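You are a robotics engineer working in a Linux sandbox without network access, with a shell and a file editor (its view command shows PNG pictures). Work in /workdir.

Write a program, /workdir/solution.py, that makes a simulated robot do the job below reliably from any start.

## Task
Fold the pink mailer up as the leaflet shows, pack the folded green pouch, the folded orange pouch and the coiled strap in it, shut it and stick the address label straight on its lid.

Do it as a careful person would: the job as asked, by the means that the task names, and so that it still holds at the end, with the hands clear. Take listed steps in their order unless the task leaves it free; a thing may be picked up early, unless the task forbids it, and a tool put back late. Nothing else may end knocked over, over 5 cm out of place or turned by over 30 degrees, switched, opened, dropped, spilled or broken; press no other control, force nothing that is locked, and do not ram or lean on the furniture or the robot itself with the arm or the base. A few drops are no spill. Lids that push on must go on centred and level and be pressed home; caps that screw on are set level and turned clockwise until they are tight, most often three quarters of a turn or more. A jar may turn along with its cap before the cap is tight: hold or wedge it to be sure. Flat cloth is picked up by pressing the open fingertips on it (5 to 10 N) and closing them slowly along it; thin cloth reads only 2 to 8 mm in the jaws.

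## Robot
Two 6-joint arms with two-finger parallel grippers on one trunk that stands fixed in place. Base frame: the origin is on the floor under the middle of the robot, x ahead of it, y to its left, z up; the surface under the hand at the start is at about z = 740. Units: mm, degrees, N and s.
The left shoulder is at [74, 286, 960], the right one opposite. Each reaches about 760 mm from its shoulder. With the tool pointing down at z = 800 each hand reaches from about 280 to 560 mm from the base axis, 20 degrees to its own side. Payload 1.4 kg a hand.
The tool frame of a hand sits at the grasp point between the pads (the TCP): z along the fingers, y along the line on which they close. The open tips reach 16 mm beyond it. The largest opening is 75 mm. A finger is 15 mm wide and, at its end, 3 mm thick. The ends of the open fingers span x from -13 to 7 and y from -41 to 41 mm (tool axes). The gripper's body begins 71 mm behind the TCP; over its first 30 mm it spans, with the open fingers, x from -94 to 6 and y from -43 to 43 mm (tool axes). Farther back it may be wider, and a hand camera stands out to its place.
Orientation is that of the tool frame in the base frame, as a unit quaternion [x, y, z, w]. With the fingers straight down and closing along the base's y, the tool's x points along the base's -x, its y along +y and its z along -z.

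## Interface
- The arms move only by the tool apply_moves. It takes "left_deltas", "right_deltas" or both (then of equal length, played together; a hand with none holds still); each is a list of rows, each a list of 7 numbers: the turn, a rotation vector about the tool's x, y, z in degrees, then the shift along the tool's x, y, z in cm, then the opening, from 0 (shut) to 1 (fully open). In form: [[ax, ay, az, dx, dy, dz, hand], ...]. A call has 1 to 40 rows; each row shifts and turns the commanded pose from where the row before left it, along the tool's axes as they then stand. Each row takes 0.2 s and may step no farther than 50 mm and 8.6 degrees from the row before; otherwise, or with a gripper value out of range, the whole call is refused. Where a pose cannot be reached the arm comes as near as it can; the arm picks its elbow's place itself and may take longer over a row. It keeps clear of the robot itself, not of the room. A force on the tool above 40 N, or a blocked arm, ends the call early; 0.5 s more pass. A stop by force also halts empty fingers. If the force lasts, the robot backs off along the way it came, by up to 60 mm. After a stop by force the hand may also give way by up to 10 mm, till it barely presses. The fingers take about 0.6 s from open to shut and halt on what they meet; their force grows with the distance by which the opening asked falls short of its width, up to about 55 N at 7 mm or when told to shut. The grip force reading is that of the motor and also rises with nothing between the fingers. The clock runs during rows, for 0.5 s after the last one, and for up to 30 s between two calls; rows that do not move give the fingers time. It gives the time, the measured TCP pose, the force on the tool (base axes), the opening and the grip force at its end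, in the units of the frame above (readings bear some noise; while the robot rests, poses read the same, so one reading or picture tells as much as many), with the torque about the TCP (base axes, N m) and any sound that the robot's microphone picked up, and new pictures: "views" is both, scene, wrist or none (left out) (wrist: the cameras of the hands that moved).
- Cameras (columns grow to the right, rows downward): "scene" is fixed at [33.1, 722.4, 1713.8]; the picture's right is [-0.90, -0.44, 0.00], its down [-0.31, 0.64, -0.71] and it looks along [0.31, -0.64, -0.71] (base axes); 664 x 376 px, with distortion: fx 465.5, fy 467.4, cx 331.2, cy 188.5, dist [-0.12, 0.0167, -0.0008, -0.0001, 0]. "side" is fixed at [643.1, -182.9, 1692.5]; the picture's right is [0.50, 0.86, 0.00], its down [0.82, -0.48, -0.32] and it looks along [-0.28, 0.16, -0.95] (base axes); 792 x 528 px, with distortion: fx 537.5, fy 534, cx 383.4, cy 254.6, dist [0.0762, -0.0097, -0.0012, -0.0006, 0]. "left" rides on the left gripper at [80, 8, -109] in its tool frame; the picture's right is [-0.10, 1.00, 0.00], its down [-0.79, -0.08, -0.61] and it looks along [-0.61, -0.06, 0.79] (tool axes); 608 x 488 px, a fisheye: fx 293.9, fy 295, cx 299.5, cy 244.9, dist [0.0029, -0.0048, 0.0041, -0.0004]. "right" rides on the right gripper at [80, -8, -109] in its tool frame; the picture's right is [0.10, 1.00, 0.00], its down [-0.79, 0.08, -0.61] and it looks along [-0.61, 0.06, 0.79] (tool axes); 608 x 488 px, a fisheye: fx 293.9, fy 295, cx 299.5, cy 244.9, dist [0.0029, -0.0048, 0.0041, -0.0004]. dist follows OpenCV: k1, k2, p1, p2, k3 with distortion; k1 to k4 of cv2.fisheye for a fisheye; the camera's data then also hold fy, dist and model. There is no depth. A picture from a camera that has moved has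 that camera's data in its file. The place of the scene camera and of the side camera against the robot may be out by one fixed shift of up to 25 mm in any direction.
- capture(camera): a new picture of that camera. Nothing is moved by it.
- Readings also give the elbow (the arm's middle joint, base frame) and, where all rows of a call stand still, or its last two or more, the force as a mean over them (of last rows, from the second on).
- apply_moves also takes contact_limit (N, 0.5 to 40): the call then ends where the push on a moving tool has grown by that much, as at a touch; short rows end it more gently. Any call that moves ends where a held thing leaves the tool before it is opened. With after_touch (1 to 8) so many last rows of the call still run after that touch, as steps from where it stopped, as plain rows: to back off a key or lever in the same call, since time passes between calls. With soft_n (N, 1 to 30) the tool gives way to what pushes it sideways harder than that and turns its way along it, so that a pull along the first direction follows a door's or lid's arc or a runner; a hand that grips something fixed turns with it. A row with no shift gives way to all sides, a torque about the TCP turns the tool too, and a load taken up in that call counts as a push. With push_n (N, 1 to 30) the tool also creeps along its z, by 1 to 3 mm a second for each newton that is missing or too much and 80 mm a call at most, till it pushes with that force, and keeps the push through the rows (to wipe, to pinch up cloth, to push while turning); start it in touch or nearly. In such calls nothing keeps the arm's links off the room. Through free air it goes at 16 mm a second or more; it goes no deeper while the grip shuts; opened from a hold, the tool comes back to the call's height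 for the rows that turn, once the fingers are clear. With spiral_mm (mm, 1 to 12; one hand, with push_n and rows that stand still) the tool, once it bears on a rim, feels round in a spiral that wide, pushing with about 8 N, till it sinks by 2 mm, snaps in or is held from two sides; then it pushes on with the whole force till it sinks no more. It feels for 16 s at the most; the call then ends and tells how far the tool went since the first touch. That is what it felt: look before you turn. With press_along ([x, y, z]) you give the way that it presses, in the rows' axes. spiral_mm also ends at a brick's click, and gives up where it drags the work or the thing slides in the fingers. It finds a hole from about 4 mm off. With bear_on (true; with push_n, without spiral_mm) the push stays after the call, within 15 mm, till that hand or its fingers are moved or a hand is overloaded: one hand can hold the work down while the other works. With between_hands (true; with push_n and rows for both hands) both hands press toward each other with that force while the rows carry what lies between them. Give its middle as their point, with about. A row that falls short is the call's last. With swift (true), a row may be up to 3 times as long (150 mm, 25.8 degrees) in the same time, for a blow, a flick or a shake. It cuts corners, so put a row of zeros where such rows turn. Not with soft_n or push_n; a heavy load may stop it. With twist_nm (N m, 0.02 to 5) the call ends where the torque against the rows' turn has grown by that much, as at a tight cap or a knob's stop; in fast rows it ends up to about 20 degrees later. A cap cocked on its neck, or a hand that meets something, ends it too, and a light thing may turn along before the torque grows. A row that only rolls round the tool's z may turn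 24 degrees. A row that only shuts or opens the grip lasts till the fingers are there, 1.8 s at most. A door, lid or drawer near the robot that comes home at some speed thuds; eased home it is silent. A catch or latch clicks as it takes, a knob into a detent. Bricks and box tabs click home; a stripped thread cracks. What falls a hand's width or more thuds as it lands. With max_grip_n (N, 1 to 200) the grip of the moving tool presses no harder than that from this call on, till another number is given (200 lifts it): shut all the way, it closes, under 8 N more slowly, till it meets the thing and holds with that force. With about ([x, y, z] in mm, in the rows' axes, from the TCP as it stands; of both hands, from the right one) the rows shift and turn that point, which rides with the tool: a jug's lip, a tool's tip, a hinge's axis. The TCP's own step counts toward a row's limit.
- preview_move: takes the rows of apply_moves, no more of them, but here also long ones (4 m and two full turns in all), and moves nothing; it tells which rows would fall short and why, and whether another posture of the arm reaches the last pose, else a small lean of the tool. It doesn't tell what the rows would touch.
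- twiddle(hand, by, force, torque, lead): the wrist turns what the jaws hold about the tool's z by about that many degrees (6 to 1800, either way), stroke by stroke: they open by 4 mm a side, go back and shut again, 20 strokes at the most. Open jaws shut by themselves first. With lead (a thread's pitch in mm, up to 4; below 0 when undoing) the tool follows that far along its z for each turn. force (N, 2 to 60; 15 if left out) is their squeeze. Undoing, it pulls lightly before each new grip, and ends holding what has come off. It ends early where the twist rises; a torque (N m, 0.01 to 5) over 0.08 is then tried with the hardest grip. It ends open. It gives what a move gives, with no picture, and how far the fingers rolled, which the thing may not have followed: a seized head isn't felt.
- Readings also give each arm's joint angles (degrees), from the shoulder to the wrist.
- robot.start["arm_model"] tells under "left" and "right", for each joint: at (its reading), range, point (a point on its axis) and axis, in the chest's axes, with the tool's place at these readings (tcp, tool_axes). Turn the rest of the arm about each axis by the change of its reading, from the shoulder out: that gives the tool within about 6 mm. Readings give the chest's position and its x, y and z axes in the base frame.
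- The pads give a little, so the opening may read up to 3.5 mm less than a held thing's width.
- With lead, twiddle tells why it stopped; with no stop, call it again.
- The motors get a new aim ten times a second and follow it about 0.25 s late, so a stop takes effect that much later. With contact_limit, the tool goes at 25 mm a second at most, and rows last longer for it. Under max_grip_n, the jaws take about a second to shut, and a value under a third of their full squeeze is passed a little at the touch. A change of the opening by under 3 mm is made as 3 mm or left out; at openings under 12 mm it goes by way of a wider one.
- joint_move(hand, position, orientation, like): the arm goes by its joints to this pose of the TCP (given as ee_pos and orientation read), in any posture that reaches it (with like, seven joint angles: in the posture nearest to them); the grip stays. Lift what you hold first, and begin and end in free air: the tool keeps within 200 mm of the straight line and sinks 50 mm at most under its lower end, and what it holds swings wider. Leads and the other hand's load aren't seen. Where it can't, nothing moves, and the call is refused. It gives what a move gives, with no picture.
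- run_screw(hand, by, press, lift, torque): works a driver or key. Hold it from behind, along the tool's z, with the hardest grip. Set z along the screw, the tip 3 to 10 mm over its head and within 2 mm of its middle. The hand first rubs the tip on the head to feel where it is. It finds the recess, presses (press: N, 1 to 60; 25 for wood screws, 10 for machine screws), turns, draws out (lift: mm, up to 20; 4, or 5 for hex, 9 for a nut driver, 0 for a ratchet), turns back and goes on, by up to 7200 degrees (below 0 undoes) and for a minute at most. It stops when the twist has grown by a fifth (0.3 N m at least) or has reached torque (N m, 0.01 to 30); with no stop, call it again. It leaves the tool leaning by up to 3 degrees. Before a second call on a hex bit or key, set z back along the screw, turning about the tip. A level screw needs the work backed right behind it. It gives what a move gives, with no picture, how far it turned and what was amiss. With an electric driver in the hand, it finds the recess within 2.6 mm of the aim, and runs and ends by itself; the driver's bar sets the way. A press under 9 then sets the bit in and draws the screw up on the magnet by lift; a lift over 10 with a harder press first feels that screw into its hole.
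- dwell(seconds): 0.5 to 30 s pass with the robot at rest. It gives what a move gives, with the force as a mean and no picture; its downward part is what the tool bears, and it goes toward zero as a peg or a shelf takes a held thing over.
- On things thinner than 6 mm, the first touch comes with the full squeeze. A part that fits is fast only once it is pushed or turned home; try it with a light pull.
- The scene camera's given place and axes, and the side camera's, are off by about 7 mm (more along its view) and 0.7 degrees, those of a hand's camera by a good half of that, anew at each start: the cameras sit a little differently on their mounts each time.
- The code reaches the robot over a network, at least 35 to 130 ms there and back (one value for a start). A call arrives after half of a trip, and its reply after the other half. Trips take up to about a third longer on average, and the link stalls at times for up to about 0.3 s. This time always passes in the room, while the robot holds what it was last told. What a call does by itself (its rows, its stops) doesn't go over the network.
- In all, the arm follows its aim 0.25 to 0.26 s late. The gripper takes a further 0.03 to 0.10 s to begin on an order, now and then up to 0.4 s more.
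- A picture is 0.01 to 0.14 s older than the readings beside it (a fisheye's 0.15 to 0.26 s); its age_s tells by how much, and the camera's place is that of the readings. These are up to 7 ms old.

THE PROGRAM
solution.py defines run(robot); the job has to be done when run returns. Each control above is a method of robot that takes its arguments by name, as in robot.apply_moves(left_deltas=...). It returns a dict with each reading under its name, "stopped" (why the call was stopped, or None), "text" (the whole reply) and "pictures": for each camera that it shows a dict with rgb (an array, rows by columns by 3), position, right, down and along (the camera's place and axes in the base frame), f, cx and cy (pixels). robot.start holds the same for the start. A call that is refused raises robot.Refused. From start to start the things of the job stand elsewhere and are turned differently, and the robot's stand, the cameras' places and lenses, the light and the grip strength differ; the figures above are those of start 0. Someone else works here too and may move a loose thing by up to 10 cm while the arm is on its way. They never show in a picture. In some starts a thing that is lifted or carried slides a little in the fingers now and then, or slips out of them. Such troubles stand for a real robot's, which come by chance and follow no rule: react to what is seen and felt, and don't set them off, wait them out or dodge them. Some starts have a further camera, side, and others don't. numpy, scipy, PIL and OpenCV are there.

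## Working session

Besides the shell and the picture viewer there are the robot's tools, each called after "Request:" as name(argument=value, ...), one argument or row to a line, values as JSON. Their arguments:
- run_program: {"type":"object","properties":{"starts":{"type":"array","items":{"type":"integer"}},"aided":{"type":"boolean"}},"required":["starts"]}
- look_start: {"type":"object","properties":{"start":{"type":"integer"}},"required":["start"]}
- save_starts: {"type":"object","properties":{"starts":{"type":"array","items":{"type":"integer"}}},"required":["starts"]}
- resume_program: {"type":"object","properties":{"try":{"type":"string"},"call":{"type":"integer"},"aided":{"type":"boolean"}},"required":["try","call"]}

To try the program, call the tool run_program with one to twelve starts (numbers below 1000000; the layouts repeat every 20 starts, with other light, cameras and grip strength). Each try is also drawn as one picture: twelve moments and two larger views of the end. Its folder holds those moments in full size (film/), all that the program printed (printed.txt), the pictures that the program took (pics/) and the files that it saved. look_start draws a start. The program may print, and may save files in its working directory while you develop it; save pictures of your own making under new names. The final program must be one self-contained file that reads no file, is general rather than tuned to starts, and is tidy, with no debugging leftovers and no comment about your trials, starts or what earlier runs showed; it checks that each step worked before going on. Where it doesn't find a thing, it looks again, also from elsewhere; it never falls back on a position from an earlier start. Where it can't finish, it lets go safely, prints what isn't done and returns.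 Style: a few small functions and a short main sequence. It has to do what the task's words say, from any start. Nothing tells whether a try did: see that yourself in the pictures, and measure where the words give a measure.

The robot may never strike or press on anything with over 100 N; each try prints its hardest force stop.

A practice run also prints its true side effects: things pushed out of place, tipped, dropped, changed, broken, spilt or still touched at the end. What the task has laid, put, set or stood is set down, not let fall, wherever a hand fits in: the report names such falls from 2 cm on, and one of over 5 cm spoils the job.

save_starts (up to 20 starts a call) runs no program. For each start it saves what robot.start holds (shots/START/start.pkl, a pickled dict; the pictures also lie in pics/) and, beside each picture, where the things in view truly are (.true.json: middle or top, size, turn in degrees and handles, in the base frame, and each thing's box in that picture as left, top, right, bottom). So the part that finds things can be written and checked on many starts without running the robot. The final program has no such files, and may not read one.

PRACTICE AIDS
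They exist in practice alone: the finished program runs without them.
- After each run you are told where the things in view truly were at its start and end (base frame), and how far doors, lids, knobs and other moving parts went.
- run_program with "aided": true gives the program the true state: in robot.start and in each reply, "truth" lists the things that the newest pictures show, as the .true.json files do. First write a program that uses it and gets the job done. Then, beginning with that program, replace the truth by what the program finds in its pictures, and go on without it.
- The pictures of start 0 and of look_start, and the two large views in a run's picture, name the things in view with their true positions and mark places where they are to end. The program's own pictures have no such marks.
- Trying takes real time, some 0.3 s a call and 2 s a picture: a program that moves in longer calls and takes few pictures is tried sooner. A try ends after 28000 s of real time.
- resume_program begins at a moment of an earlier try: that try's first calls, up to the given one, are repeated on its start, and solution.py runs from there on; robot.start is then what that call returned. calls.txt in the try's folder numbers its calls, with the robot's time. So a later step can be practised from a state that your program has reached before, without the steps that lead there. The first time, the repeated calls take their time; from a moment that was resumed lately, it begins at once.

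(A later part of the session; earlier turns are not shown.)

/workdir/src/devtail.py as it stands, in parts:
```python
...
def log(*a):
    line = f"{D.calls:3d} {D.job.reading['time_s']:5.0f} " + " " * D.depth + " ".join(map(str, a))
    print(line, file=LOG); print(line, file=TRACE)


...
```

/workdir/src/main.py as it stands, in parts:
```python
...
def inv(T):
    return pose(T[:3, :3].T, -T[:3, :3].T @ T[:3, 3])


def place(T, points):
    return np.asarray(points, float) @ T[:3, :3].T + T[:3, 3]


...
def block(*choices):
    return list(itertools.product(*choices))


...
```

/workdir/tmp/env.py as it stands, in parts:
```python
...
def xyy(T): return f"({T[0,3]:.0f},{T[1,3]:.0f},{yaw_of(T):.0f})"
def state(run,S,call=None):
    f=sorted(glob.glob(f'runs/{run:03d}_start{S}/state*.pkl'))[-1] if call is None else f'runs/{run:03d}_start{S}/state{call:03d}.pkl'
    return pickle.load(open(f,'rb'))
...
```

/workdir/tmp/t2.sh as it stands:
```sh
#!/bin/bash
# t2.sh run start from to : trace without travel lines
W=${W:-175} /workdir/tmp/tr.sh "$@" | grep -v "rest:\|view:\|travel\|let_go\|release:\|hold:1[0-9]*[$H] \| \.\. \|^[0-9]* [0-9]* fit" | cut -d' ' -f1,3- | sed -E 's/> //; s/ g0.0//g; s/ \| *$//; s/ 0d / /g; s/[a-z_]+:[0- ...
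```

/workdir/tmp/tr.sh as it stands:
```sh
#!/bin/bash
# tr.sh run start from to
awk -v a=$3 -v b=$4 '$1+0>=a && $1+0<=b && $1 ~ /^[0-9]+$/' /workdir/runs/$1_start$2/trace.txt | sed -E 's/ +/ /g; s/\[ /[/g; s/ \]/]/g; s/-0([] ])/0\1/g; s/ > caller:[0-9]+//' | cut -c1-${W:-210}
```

```bash
cd /workdir; for a in "15 314 354" "16 327 387" ; do bash tmp/t2.sh 082 $a | grep fold_ear: | cut -c1-150; echo; done; grep -n "job.go(s, at(start, 16, height=30" solution.py | cut -c1-20
```

```text
321 fold_ear:1519 | r [130 96 11] e[2 1 -2] F[2 4 -1] | Rbe=-23 front=86
322 fold_ear:1520 | r [60 41 32] e[-2 3 7] 2d F[1 -2 0] | Rbe=146 back=77 lid=0
324 fold_ear:1522 | r [143 28 86] e[1 -1 -2] F[-1 -3 1] | Rbe=81 Lfe=-13 Rfe=-13
326 fold_ear:1519 | r [128 -97 20] e[1 -1 0] F[0 0 0]
327 fold_ear:1520 | r [115 -33 23] e[53 1 1] 11d F[20 -1 14] | Rfe=29 front=95 box=(399, 19, -84, 0)
329 fold_ear:1522 | r [148 -19 78] e[2 -1 -5] 1d F[-1 0 0] | front=87 Rfe=14 box=(399, 20, -84, 0)
341 fold_ear:1519 | l [-128 97 13] e[1 1 1] F[-1 3 -2]
342 fold_ear:1520 | l [-58 43 32] e[4 4 6] 1d F[-1 -2 0] | Lbe=153 back=72
344 fold_ear:1522 | l [-141 31 87] e[1 -1 -2] 1d F[0 1 -2] | Lbe=86
346 fold_ear:1519 | l [-130 -94 19] e[-1 -2 -1] 1d F[-2 -1 1]
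347 fold_ear:1520 | l [-61 -39 21] e[1 -5 -1] 1d F[0 2 -2] | Lfe=155 front=79 box=(401, 18, -86, 0)
349 fold_ear:1522 | l [-145 -20 80] e[1 -2 -3] 1d F[0 0 -2] | Lfe=86

334 fold_ear:1519 | r [134 87 10] e[3 -2 -3] F[1 3 -1] | Rbe=-12 box=(406, -17, -85, 0)
335 fold_ear:1520 | r [60 42 34] e[-2 3 8] 2d F[1 -2 1] | Rbe=146 back=70
337 fold_ear:1522 | r [143 30 87] e[1 -3 -3] F[0 -1 -1] | Rbe=82
339 fold_ear:1519 | r [130 -97 23] e[1 -3 3] F[1 0 1]
340 fold_ear:1520 | r [91 -50 20] e[29 -16 -3] 7d F[12 1 7] | Rfe=21 front=97 back=71 Lbe=-14 box=(411, -11, -81, 0)
342 fold_ear:1522 | r [144 -21 82] e[-2 -4 -1] 1d F[0 1 -2] | front=87 Rfe=6
355 .. fold_ear:1519 ['stopped in row 4 (left hand): the force on the tool passed its limit at 41 N (the readings are from after the stop); the comman
355 fold_ear:1519 | l [-157 123 42] e[-25 33 32] 6d F[0 0 0] | box=(412, -10, -81, 0)
374 fold_ear:1519 | l [-156 118 40] e[-25 29 29] 5d F[-14 -5 18] g0.3
375 fold_ear:1520 | l [-59 44 32] e[3 3 4] 1d F[-4 -3 1] | Lbe=153 back=69
377 fold_ear:1522 | l [-143 38 88] e[-1 -3 -4] F[0 2 -2] | Lbe=86
379 fold_ear:1519 | l [-133 -90 21] e[-2 0 1] F[-1 -1 3]
380 fold_ear:1520 | l [-94 -50 17] e[-32 -16 -6] 8d F[-17 -2 12] | Lfe=22 front=97 back=70 box=(421, -15, -86, 0)
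382 fold_ear:1522 | l [-146 -21 82] e[0 -1 -2] F[0 0 -2] | front=87 Lfe=8

1519:    job.go(s, a
```

```bash
cd /workdir; cat > tmp/q6.py <<'E'
exec(open('/workdir/tmp/env.py').read())
for S,c in ((16,348),(12,None),(19,None)):
    if c is None: c=[int(l.split()[0]) for l in open(f'runs/082_start{S}/log.txt') if 'FOLD_EARS -1' in l][0]
    job=state(82,S,c)[0]; F=place(inv(job.box),place(job.things['label'],block((-60,60),(-16,102),(75,))))
    print(S,xyy(job.box),'feeder in box frame',F[:,:2].round().tolist(),{k:round(v) for k,v in job.angles.items() if k in('back','front')})
E
python3 tmp/q6.py; ls runs/082_start16/v35*.jpg runs/082_start12/v3[0-4]*.jpg | tr '\n' ' '; bash tmp/t2.sh 082 12 290 343 | grep "fold_ear:\|look" | cut -c1-150;  bash tmp/t2.sh 082 19 300 420 | grep "fold_ear:15[12][09]" | cut -c1-150
```

```text
16 (403,-3,-80) feeder in box frame [[-402.0, 147.0], [-326.0, 237.0], [-311.0, 69.0], [-235.0, 159.0]] {'front': 108, 'back': 71}
12 (406,-8,-82) feeder in box frame [[-369.0, 143.0], [-363.0, 261.0], [-249.0, 138.0], [-244.0, 255.0]] {'front': 83, 'back': 79}
19 (406,18,-78) feeder in box frame [[-350.0, 130.0], [-396.0, 239.0], [-239.0, 177.0], [-286.0, 286.0]] {'front': 129, 'back': 78}
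runs/082_start12/v304_left.jpg runs/082_start12/v306_left.jpg runs/082_start12/v319_left.jpg runs/082_start12/v321_left.jpg runs/082_start12/v328_scene.jpg runs/082_start12/v328_side.jpg runs/082_start12/v339_right.jpg runs/082_start12/v341_scene.jpg runs/082_start12/v341_side.jpg runs/082_start16/v350_left.jpg runs/082_start16/v357_scene.jpg runs/082_start16/v357_side.jpg 291 fold_ear:1519 | l [-153 119 41] e[-23 26 28] 5d F[-12 -3 14]
292 fold_ear:1520 | l [-57 47 33] e[5 9 8] 3d F[-1 -1 0] | Lbe=-26 back=78 lid=0
294 fold_ear:1522 | l [-142 30 85] e[0 0 -4] F[0 0 -2]
296 fold_ear:1519 | l [-122 -106 15] e[-1 1 1] 1d F[-3 0 2]
297 fold_ear:1520 | l [-63 -39 25] e[-1 -2 0] 1d F[-1 2 0] | Lfe=149 front=84
299 fold_ear:1522 | l [-147 -27 83] e[0 1 -4] 1d F[1 -3 0] | Lfe=83
304 look (411,-8,-81) err(3,3,1) Rinn=10 Lfe=86[83] Lbe=-21
306 look (411,-7,-81) err(2,3,1) front=82
311 fold_ear:1519 | l [-151 121 41] e[-21 27 27] 4d F[-11 -4 15]
312 fold_ear:1520 | l [-56 47 33] e[6 10 8] 3d F[-3 -1 0]
314 fold_ear:1522 | l [-144 30 85] e[-2 2 -3] F[0 0 -1] | Lfe=79
319 look (406,-7,-83) err(2,-2,-1) Rinn=11 Linn=10 Lfe=86[79] Lbe=-23
321 look (406,-8,-83) err(3,-2,-1) back=79
326 .. fold_ear:1519 ['stopped in row 4 (left hand): the force on the tool passed its limit at 40 N (the readings are from after the stop); the comman
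326 fold_ear:1519 | l [-141 117 31] e[-14 21 18] 3d F[-1 3 -1] | box=(409, -5, -82, 0)
339 look (408,-10,-83) err(5,-2,-1) front=86 back=80
305 .. fold_ear:1519 ['stopped in row 4 (left hand): the force on the tool passed its limit at 40 N (the readings are from after the stop); the comman
305 fold_ear:1519 | l [-160 103 40] e[-28 15 26] 1d F[0 -1 0] | box=(416, 21, -78, 0)
325 fold_ear:1519 | l [-148 113 31] e[-17 23 18] 4d F[-10 -6 14] g0.4
326 fold_ear:1520 | l [-59 43 32] e[3 4 5] 2d F[-2 -1 0] | Lbe=148 box=(416, 20, -78, 0)
330 fold_ear:1519 | l [-127 -97 20] e[0 -1 0] F[-2 -1 1]
331 fold_ear:1520 | l [-62 -40 20] e[0 -6 -2] 1d F[-1 3 2] | Lfe=156 front=80
```

```bash
cd /workdir; wc src/*.py
```

```text
   331   1820  13529 src/a_base.py
   274   1789  13380 src/b_vision.py
   358   2173  18180 src/c_job.py
   304   2085  15665 src/d_place.py
   254   1142  10063 src/devtail.py
   418   2744  20198 src/e_fold.py
    18     73    648 src/exp.py
   311   1903  14483 src/f_close.py
  1996  12514  95435 src/main.py
  4264  26243 201581 total
```

```bash
cd /workdir; cat src/e_fold.py
```

```text
# ---------------------------------------------------------------- holding the card

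def hold(job, s, u, v, force=20, inward=8, forward=28, camera=NEAR):
    """Press the card down on the table with the shut fingertips."""
    def at(z, push=0):
        return job.way(s, (u, v, CARD + z), lean(inward, forward), camera, force=(0, 0, -push))
    job.travel(s, at(88))
    job.go(s, at(12))
    job.go(s, at(0), at(0, force), speed=30)


def release(job, s, height=88):
    job.go(s, unloaded(job.arms[s].goal), raised(job.arms[s].goal, height))


def grab(job, s):
    """Hold the tray down by its front wall."""
    def at(z, gap, push=0):
        return job.way(s, (56, -56.6, z), lean(40), OUT, gap, force=(0, 0, -push))
    job.travel(s, at(95, 30))
    job.go(s, at(42, 30))
    job.go(s, *[at(42, 0)] * 4, max_grip_n=200)
    if not 0.8 < job.gap(s) < 8:
        raise Trouble("the front wall is not between the fingers")
    job.go(s, at(42, 0, 12))


def ungrab(job, s):
    way = unloaded(job.arms[s].goal)
    job.go(s, way, way._replace(gap=36), withdrawn(way, 50)._replace(gap=36))


def curl(job, s, point, toward, camera, tilt, force=23, span=71, forward=0):
    """Lift a flap's edge: one finger presses beside its crease, the other grips the edge and tilts up."""
    def at(z, angle, gap, push=0, draw=0):
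        along = rot(toward, forward) @ (toward * polar(angle)[1] - Z * polar(angle)[0])
        return job.way(s, (*point, z), along, camera, gap, -push * Z - draw * toward, -toward,
                       share=np.interp(angle, (-3.5, 2.5), (0.25, 1)))

    job.travel(s, at(70, -3.5, 75), max_grip_n=200)
    for start, end in ((-3.5, -0.5), (-4.5, -1.5), (-3.5, 0.5)):
        job.go(s, at(14, start, 75), max_grip_n=200)
        job.go(s, at(CARD, start, 75), at(CARD, start, 75, force), speed=30)
        job.go(s, *[at(CARD, a, span - 2, force, 2)._replace(gap=span - 14) for a in np.linspace(start, end, 14)], max_grip_n=6)
        gap = job.gap(s)
        if gap > span - 11.5:
            job.go(s, *[at(CARD, a, gap, force)._replace(gap=span - 19) for a in (2.5, tilt)], spin=18, max_grip_n=8)
            if job.gap(s) > span - 16:
                return
        job.go(s, raised(job.arms[s].goal, 0), raised(job.arms[s].goal, 14))
    raise Trouble("the fingers slid over the card's edge")


def uncurl(job, s):
    way = job.arms[s].goal._replace(gap=75)
    job.go(s, way._replace(load=way.load * 0.8), unloaded(way), raised(way, 60), max_grip_n=200)


def curl_side(job, s, tilt=33, forward=0):
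    """Bend the end of a side up a little, so that a finger can get under it later."""
    near = np.clip(300 - job.box[0, 3], 0, 25)
    curl(job, s, (151, near - forward / 1.5), X, NEAR, tilt, forward=forward - near / 3)
    job.wait(1.4, s)
    uncurl(job, s)
    job.done.add(("curl", s))
    job.angles["inner", s] = 10
    job.look(s)


# ---------------------------------------------------------------- front and back walls

def wall_point(end, angle, radius, off=0):
    """(v, z) of a point this far from a wall's crease, and off its outer face."""
    v, z = WALL_FOOT + radius * polar(angle) + off * polar(angle - 90)
    return end * v, z


def wall_force(end, angle, force):
    return 0, end * force * polar(angle + 90)[0], force * polar(angle + 90)[1]


def felt_angle(job, end):
    """A wall's angle, from the fingertip that presses on it."""
    _, v, z = job.tip(RIGHT)
    return np.degrees(np.arctan2(z - WALL_FOOT[1], end * v - WALL_FOOT[0])) % 360 - 2 * end


def press_over(job, end, at):
    """Press a wall far past upright, harder and harder, so that it springs back to upright."""
    name, angle = WALL[end], 138
    goal = 146 + 4 * sum((name, k) in job.done for k in range(3))
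    for force in range(12, 30, 2):
        job.push(RIGHT, [at(angle + 2, force)] * 8, 20, 0)
        if apart(job.arms[RIGHT].true_pose(), job.arms[RIGHT].goal.pose)[0] > 24:
            raise Trouble(f"the finger slid off the {name} wall")
        angle = min(felt_angle(job, end), 156)
        if angle >= goal:
            break
    job.push(RIGHT, [at(angle, 9)], 40, 0)
    job.wait(2)
    job.done.add((name, (goal - 146) // 4))
    job.angles.update({name: 88, **{(name + " ear", s): -25 for s in job.arms}})


def walls_unsure(end):
    return {WALL[end]: (0, 130), **{(WALL[end] + " ear", s): (-50, 10) for s in (RIGHT, LEFT)}}


def back_way(job, angle, u, radius, leaning, bearing, force=0, off=0, steep=0):
    return job.way(RIGHT, (u, *wall_point(BACK, angle, radius, off)), slant(leaning, bearing),
                   force=wall_force(BACK, angle + steep, force))


def under_lid(job, angle):
    """The finger under the tuck, lifting the back wall and the lid as one."""
    return back_way(job, angle, np.interp(angle, (5, 25), (55, 48)), 198 - max(0, angle - 60) / 3, 62, 30 - angle / 3.2,
                    min(angle / 15, 1.2), min(angle / 10, 5))


def beside_lid(job, angle):
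    return [back_way(job, angle, u, radius, leaning, 30 - angle / 3.2, off=5) for u, radius, leaning in ((205, 150, 45), (150, 200, 62))]


def lift_back(job):
    """The left hand tips the back wall up by its ear; the right one gets under the tuck and lifts."""
    job.travel(RIGHT, back_way(job, 35, 190, 150, 45, 30))
    job.go(RIGHT, back_way(job, 8, 125, 195, 60, 30))
    curl(job, LEFT, (110, 48), Y, OUT, 5, span=66)
    job.go(RIGHT, back_way(job, 2, 100, 198, 62, 30), back_way(job, 3, 56, 198, 62, 30), speed=60)
    uncurl(job, LEFT)
    hold(job, LEFT, 50, max(-35, max(245, job.table.edge + 35) - job.box[0, 3]), inward=25, forward=0, camera=OUT)
    job.go(RIGHT, *[under_lid(job, a) for a in range(5, 81, 5)], speed=100)
    job.wait(1)
    job.go(RIGHT, *[unloaded(under_lid(job, a)) for a in range(75, 24, -10)], *beside_lid(job, 28)[::-1], speed=120)
    release(job, LEFT)
    job.rest(LEFT)
    job.look(RIGHT, {"back": (0, 80)})


def bend_back(job):
    """Fold the back wall far over, with the left hand on the side that lies flat."""
    start, room = max(job.angles["back"] - 10, 10), job.box[0, 3] - 235
    near = np.clip(310 - place(job.box, (-152, -15, 0))[0], 0, 85)
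    hold(job, LEFT, 152, near / 3 - 15, inward=30, forward=-near / 4)
    job.travel(RIGHT, beside_lid(job, start + 15)[0])
    job.go(RIGHT, beside_lid(job, start)[1], unloaded(under_lid(job, start)))
    job.go(RIGHT, *[under_lid(job, a) for a in np.arange(start + 5, 96, 5)], speed=100)

    def over(angle, radius, leaning, off):
        radius = max(48, min(radius, room / -polar(angle)[0]))
        return back_way(job, angle, 10, radius, leaning, 0, 250 / radius, off)

    job.push(RIGHT, [over(105, 175, 55, 5), over(120, 150, 48, 5), over(135, 130, 42, 5)], 100, 0.6)
    job.push(RIGHT, [over(136, 100, 38, 4), over(137, 70, 34, 3), over(138, 48, 30, 3)], 60, 0.6)
    press_over(job, BACK, lambda angle, force: back_way(job, angle, 10, 48, 30, 0, force, 2, 12))
    job.go(RIGHT, *[back_way(job, *step) for step in (
        (140, 10, 48, 30, 0, 5, 3), (125, 30, 50, 42, 0, 2, 7), (105, 50, 50, 52, 0, 1, 8), (80, 70, 50, 52, 0, 0, 10),
        (70, 120, 50, 52, 0, 0, 22), (70, 190, 80, 45, 10, 0, 22))], speed=80)
    release(job, LEFT)
    job.rest(LEFT)
    job.look(RIGHT, walls_unsure(BACK))


def shove(job, station):
    """Push the mailer forward by its back wall with both hands."""
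    def both(*steps):
        forward = np.interp(job.box[0, 3], (260, 320), (20, 34))
        return {s: [job.way(s, (78, v, z), lean(24, forward), OUT, frame=box) for v, z, box in steps] for s in job.arms}
    job.move(both((15, 90, job.box), (30, 16, job.box)))
    job.move(both(*[(56, 16, blend(job.box, station, t)) for t in np.linspace(0, 1, 4)]), 50)
    job.box = station
    job.move(both((25, 20, station), (10, 90, station)))
    job.rest(LEFT)
    job.look(RIGHT, {"back": (50, 110)})


def lift_front(job):
    """Curl the front wall's edge up, then lift it on with the pad of one finger."""
    def at(angle, radius, grip=0, force=0, forward=28, depth=0):
        v, z = wall_point(FRONT, angle, radius, 1.4)
        push = force * polar(angle + 90) - grip * polar(angle)
        return job.way(RIGHT, (80, v, z), lean(np.interp(angle, (10, 70), (5, 33)), forward), OUT,
                       np.interp(angle, (60, 100), (45, 25)), (0, -push[0], push[1]), -Y, depth)
    job.travel(RIGHT, job.way(RIGHT, (100, -60, 95), lean(0, 5), OUT, 75))
    curl(job, RIGHT, (55, -46), -Y, OUT, 15, force=22)
    job.wait(2)
    uncurl(job, RIGHT)
    job.go(RIGHT, at(60, 80, forward=10, depth=9), at(30, 78, depth=9), at(8, 70, depth=9))
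    hold(job, LEFT, 24, 14, 22, 31, 14, OUT)
    job.go(RIGHT, at(8, 60, depth=9), at(8, 60, 5.5, depth=9), speed=25)
    job.go(RIGHT, *[at(a, 60, np.interp(a, (10, 55), (5.5, 0)), min(3.6, (a - 8) / 5), depth=9) for a in (12, 20, 30, 40, 50, 60)], speed=25)
    job.go(RIGHT, *[at(a, 51, 0, 4.5, 30 - (a - 60) / 8) for a in (70, 80, 90, 100)], speed=30)
    job.go(RIGHT, *[at(a, 51, 0, force, 25) for a, force in ((90, 2), (70, 0), (45, 0))], at(45, 80, forward=15), at(75, 110, forward=15), speed=60)
    release(job, LEFT)
    job.rest(LEFT)
    job.look(RIGHT, {"front": (0, 80)})


def front_way(job, s, angle, force=0, radius=48, off=2.5, steep=0, u=78, inward=34):
    along = lean(np.interp(angle, (45, 90), (20, inward)), np.interp(angle, (45, 90, 140), (24, 36, 26)))
    return job.way(s, (u, *wall_point(FRONT, angle, radius, off)), along, OUT, force=wall_force(FRONT, angle + steep, force))


def bend_front(job):
    """Fold the front wall far over, with the left hand on the base."""
    def at(*arguments, **options):
        return front_way(job, RIGHT, *arguments, **options)
    start = min(job.angles["front"], 70)
    hold(job, LEFT, 18, 28, 19, 31, 17, OUT)
    job.travel(RIGHT, at(75, 0, 105, 14))
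    job.go(RIGHT, at(start + 5, 0, 85, 16), at(start, 0, 52, 12))
    job.push(RIGHT, [at(a, min((a - start - 8) / 11, 5), 52, steep=np.interp(a, (70, 100), (0, 15)))
                     for a in np.linspace(start + 10, 135, 9)], share=0.5)
    press_over(job, FRONT, lambda angle, force: at(angle, force, off=1.5, steep=15))
    job.go(RIGHT, at(140, 5), at(120, 2), at(100), at(80), at(70), at(70, 0, 100, 10), speed=60)
    release(job, LEFT)
    job.rest(LEFT)
    job.look(RIGHT, walls_unsure(FRONT))


def fold_walls(job):
    """Fold the back wall and the front wall up."""
    for s in job.arms:
        until(job, "curl a side", lambda: ("curl", s) in job.done, curl_side, s, tries=4)
    until(job, "lift the back wall", lambda: job.angles["back"] > 18, lift_back, tries=4)
    until(job, "fold the back wall", lambda: job.angles["back"] > 76, bend_back)
    until(job, "move the mailer up", lambda: job.box[0, 3] > job.stations[1][0, 3] - 22, shove, job.stations[1])
    until(job, "lift the front wall", lambda: job.angles["front"] > 22, lift_front, tries=4)
    until(job, "fold the front wall", lambda: job.angles["front"] > 78, bend_front)


# ---------------------------------------------------------------- ears and sides

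def fold_ear(job, s, end):
    name = (WALL[end] + " ear", s)
    wall = polar(min(job.angles[WALL[end]], 90) - 2)
    up, inward = np.r_[0, end * wall[0], wall[1]], np.r_[0, -end * wall[1], wall[0]]

    def at(angle, off=5, force=0, height=20, radius=None):
        c, n = polar(angle)
        radial, onward = c * X + n * inward, c * inward - n * X
        radius = radius or np.interp(angle, (-40, 10), (52, 38))
        point = np.array([92.4, end * WALL_FOOT[0], WALL_FOOT[1]]) + height * up + radius * radial - off * onward
        if end == BACK:
            return job.way(s, point, slant(48, np.interp(angle, (-30, 0, 70, 150), (10, 15, 45, 80))), force=force * onward)
        return job.way(s, point - np.interp(angle, (110, 150), (5, 0)) * onward,
                       slant(42, np.interp(angle, (-30, 0, 50), (15, 5, -2))), OUT, force=force * onward)

    start = np.clip(job.angles[name] - 4, -48, -15)
    job.travel(s, at(start, 14, height=95, radius=90))
    job.go(s, at(start, 16, height=30, radius=70), at(start, 16))
    job.go(s, *[at(a, 5, min(1.6, (a - start) / 15)) for a in np.linspace(start, 150, 19)], speed=70)
    job.wait(2, s)
    job.go(s, *[at(a) for a in (130, 105, 85, 65)], at(55, 15, height=80, radius=65), speed=90)
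    job.angles[name] = 86
    job.done.add(name)


def ears_in(job, s):
    return all((wall + " ear", s) in job.done and job.angles[wall + " ear", s] > 45 for wall in WALL.values())


def fold_ears(job, s):
    job.look(s, {(wall + " ear", s): (-50, 90) for wall in WALL.values()})
    hold(job, -s, 38, -16, inward=6, forward=20)
    for end in (BACK, FRONT):
        if job.angles[WALL[end] + " ear", s] < 45 or (WALL[end] + " ear", s) not in job.done:
            fold_ear(job, s, end)
    release(job, -s)
    job.rest(-s)
    job.look(s, {(wall + " ear", s): (-50, 90) for wall in WALL.values()})


def true_up_walls(job, s):
    """Push the back and the front wall to upright again; their creases keep them there."""
    def back(angle, off=8, u=120, radius=125, force=0):
        return job.way(s, (u, *wall_point(BACK, angle, radius, off)), slant(58, 0), force=wall_force(BACK, angle, force))

    def front(angle, force, radius, off):
        return front_way(job, s, angle, force, radius, off, u=70, inward=20)

    if job.angles["back"] < 88:
        start = job.angles["back"] - 5
        job.travel(s, back(100, 0, 195, 145))
        job.go(s, back(start, 12, 180), back(start, 12))
        job.go(s, back(start + 6), back(94, force=0.5), speed=60)
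        job.go(s, back(84), back(82, 12, 180), back(100, 0, 195, 145))
    if job.angles["front"] < 98:
        start = min(job.angles["front"] - 8, 62)
        job.travel(s, front(start, 0, 135, 10))
        job.go(s, front(start, 0, 45, 10))
        job.go(s, front(92, 1, 45, 2), speed=40)
        job.go(s, front(78, 0, 45, 10), front(78, 0, 135, 10))
    job.angles.update(back=max(job.angles["back"], 89), front=max(job.angles["front"], 88))


def side_names(s):
    return [(name, s) for name in ("outer", "top", "inner")]


def side_point(outer, inner, radius, off):
    """(u, z) of a point on a side's inner wall, this far from its crease and off its lower face."""
    return (95.7, 1.4) + 61.1 * polar(outer) + 6.8 * polar((outer + inner) / 2) + radius * polar(inner) + off * polar(inner - 90)


def prop_side(job, s):
    """Lift a side by its curled end with the pad of one finger, so that it stays half way up."""
    def at(outer, inner, grip=0, force=0, out=0, up=0):
        u, z = side_point(outer, inner, 59, 1.4)
        push = force * polar(inner + 90) - grip * polar(inner)
        return job.way(s, (u + out, -5, z + up), lean(20, 30), NEAR, 45, (push[0], 0, push[1]), X,
                       np.interp(inner, (8, 25, 70), (6, 9, 17)))
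    hold(job, -s, 15, -3, inward=10, forward=30)
    job.travel(s, at(0, 8, out=9, up=90))
    job.go(s, at(0, 8, out=9, up=15))
    job.go(s, at(0, 8, out=9), at(0, 8), at(0, 8, 3.5), speed=25)
    job.go(s, *[at(a, b, np.interp(a, (6, 28), (3.5, 0)), min(1.2, a / 5))
                for a, b in ((2, 12), (6, 20), (12, 30), (20, 42), (30, 54), (42, 67))], speed=25)
    job.go(s, *[at(a, a + 26, 0, 1.6) for a in (55, 68, 82)], speed=50)
    job.go(s, at(60, 78), at(42, 58), at(42, 58, out=8, up=45), speed=80)
    release(job, -s)
    job.rest(-s)
    job.look(s, dict(zip(side_names(s), ((0, 70), (0, 30), (0, 45)))))
    if job.angles["outer", s] < 10 and job.angles["top", s] + job.angles["inner", s] < 12:
        curl_side(job, s, 25, 30)


def straddle(job, s, point, inward, forward, gap, force, pad):
    """Open fingers astride a side, with one fingertip at (u, z) and pushing with (u, z) newtons."""
    R = rot(Y, inward)
    return job.way(s, np.insert(point, 1, 28), R @ rot(X, forward) @ -Z, R @ NEAR, gap, np.insert(force, 1, 0), pad)


def rolling(job, s, angle, radius, inward, forward, force=2.5):
    """One finger turns the inner wall in while the other backs the outer wall."""
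    point = (95.7, 62.5) + 6.8 * polar(min(angle - 20, 175)) + radius * polar(angle) + 1.4 * polar(angle - 90)
    gap = min(75, (np.interp(angle, (140, 180), (104, 98.5)) - point[0]) / polar(inward)[0])
    return straddle(job, s, point, inward, forward, gap, force * polar(angle + 90), -X)


def raise_side(job, s):
    """Push a propped side on till its outer wall stands, then bend its top over by a push close to the crease."""
    def at(outer, inner, force=0, off=3):
        u, z = side_point(outer, inner, 40, off)
        return job.way(s, (u, 28, z), slant(56, 15 + outer / 3.5), force=force * np.insert(polar(inner + 90), 1, 0))
    outer, _, inner = np.cumsum([job.angles[name] for name in side_names(s)])
    job.travel(s, raised(at(outer, inner, off=55), 85))
    job.go(s, at(outer, inner, off=30), at(outer, inner, off=12))
    job.go(s, *[at(a, b, force) for a, b, force in np.linspace((outer, inner, 1), (90, 112, 2), 6)], speed=60)
    for steps in (((112, 24, 52, 34, 2), (112, 9, 50, 34, 3)), ((135, 9, 48, 35, 7),), ((160, 9, 45, 37, 8),), ((190, 9, 42, 39, 9),),
                  ((190, 20, 38, 41, 4), (190, 38, 33, 43))):
        job.push(s, [rolling(job, s, *step) for step in steps], 25, 1, 25)


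def raise_again(job, s):
    """Stand up a side that has been rolled over and has sprung back, with the inner finger above it."""
    def at(outer, force=0, off=1.5):
        return straddle(job, s, (95.7, 1.4) + 46 * polar(outer) + off * polar(outer - 90), 55, 32, 62, force * polar(outer + 90), X)
    job.travel(s, raised(at(45, off=35), 90))
    job.go(s, at(45, off=35), at(42, off=8))
    job.push(s, [at(a, force) for a, force in ((50, 0), (65, 1), (80, 2), (90, 2.5))], 40, 1, 25)
    job.push(s, [rolling(job, s, 185, 38, 33, 43)], 40, 1, 25)


def seat_side(job, s):
    """Pinch the rolled side, which brings its tabs over their slots, and press them home with the palm."""
    def at(z, gap, push=0):
        way = job.way(s, (97.5 - max(gap, 9) / 2, 30, z), lean(0, 47), gap=gap)
        return way._replace(load=wrench(way.pose, -push * Z, np.array([6, 0, -71])))

    clicks, holder = job.clicks, job.arms[-s].goal
    job.push(s, [rolling(job, s, *step) for step in ((205, 41, 24, 45), (220, 45, 12, 47), (236, 48, 3, 47))] + [at(18, 36, 1)], 30, 0, 20)
    job.done.add(("rolled", s))
    job.go(-s, holder._replace(load=wrench(holder.pose, -8 * Z)))
    if job.tip(s)[2] < 34:
        job.go(s, *[at(18, gap) for gap in (32, 28, 24, 20, 16, 0, 0, 0)], speed=20)
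    if 5 < job.gap(s) < 11.5:
        job.go(s, at(16, 0, 3), at(13, 0, 14), speed=15)
        for push in (15, 20, 25, 28):
            job.go(s, *[at(13, 0, push)] * 4, max_grip_n=9)
            if job.clicks > clicks + 1:
                break
        job.go(s, *[at(13, 14, min(push - 5, 16))] * 2, at(18, 30), max_grip_n=9)
    job.go(s, raised(at(18, job.arms[s].gap), 75), max_grip_n=200)
    return job.clicks > clicks


def roll_side(job, s):
    """Fold a side up, roll it over the ears and click its tabs into their slots."""
    chain, again = side_names(s), ("rolled", s) in job.done
    until(job, "lift a side", lambda: again or job.angles["outer", s] > 28, prop_side, s, tries=4)
    hold(job, -s, 38, -16, inward=6, forward=20)
    if again:
        raise_again(job, s)
    else:
        true_up_walls(job, s)
        raise_side(job, s)
    job.angles.update(zip(chain, (50, 48, 64)))
    if seat_side(job, s):
        locked = chain + [(wall + " ear", s) for wall in WALL.values()]
        job.angles.update(dict.fromkeys(locked, 90), back=88, front=88)
        job.fixed.update(locked)
    release(job, -s)
    job.rest(-s)
    job.look(s, {} if chain[0] in job.fixed else {chain[0]: (40, 90)})


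def fold_sides(job):
    """Turn the four ears in, then fold both sides up and roll them over."""
    for s in (RIGHT, LEFT):
        until(job, "fold the ears in", lambda: ears_in(job, s), fold_ears, s)
    for s in (LEFT, RIGHT):
        until(job, "roll a side over", lambda: ("inner", s) in job.fixed, roll_side, s, tries=4)
    job.fixed.update(WALL.values())
    job.angles.update(back=90, front=90)
    job.done.add("tray")
```

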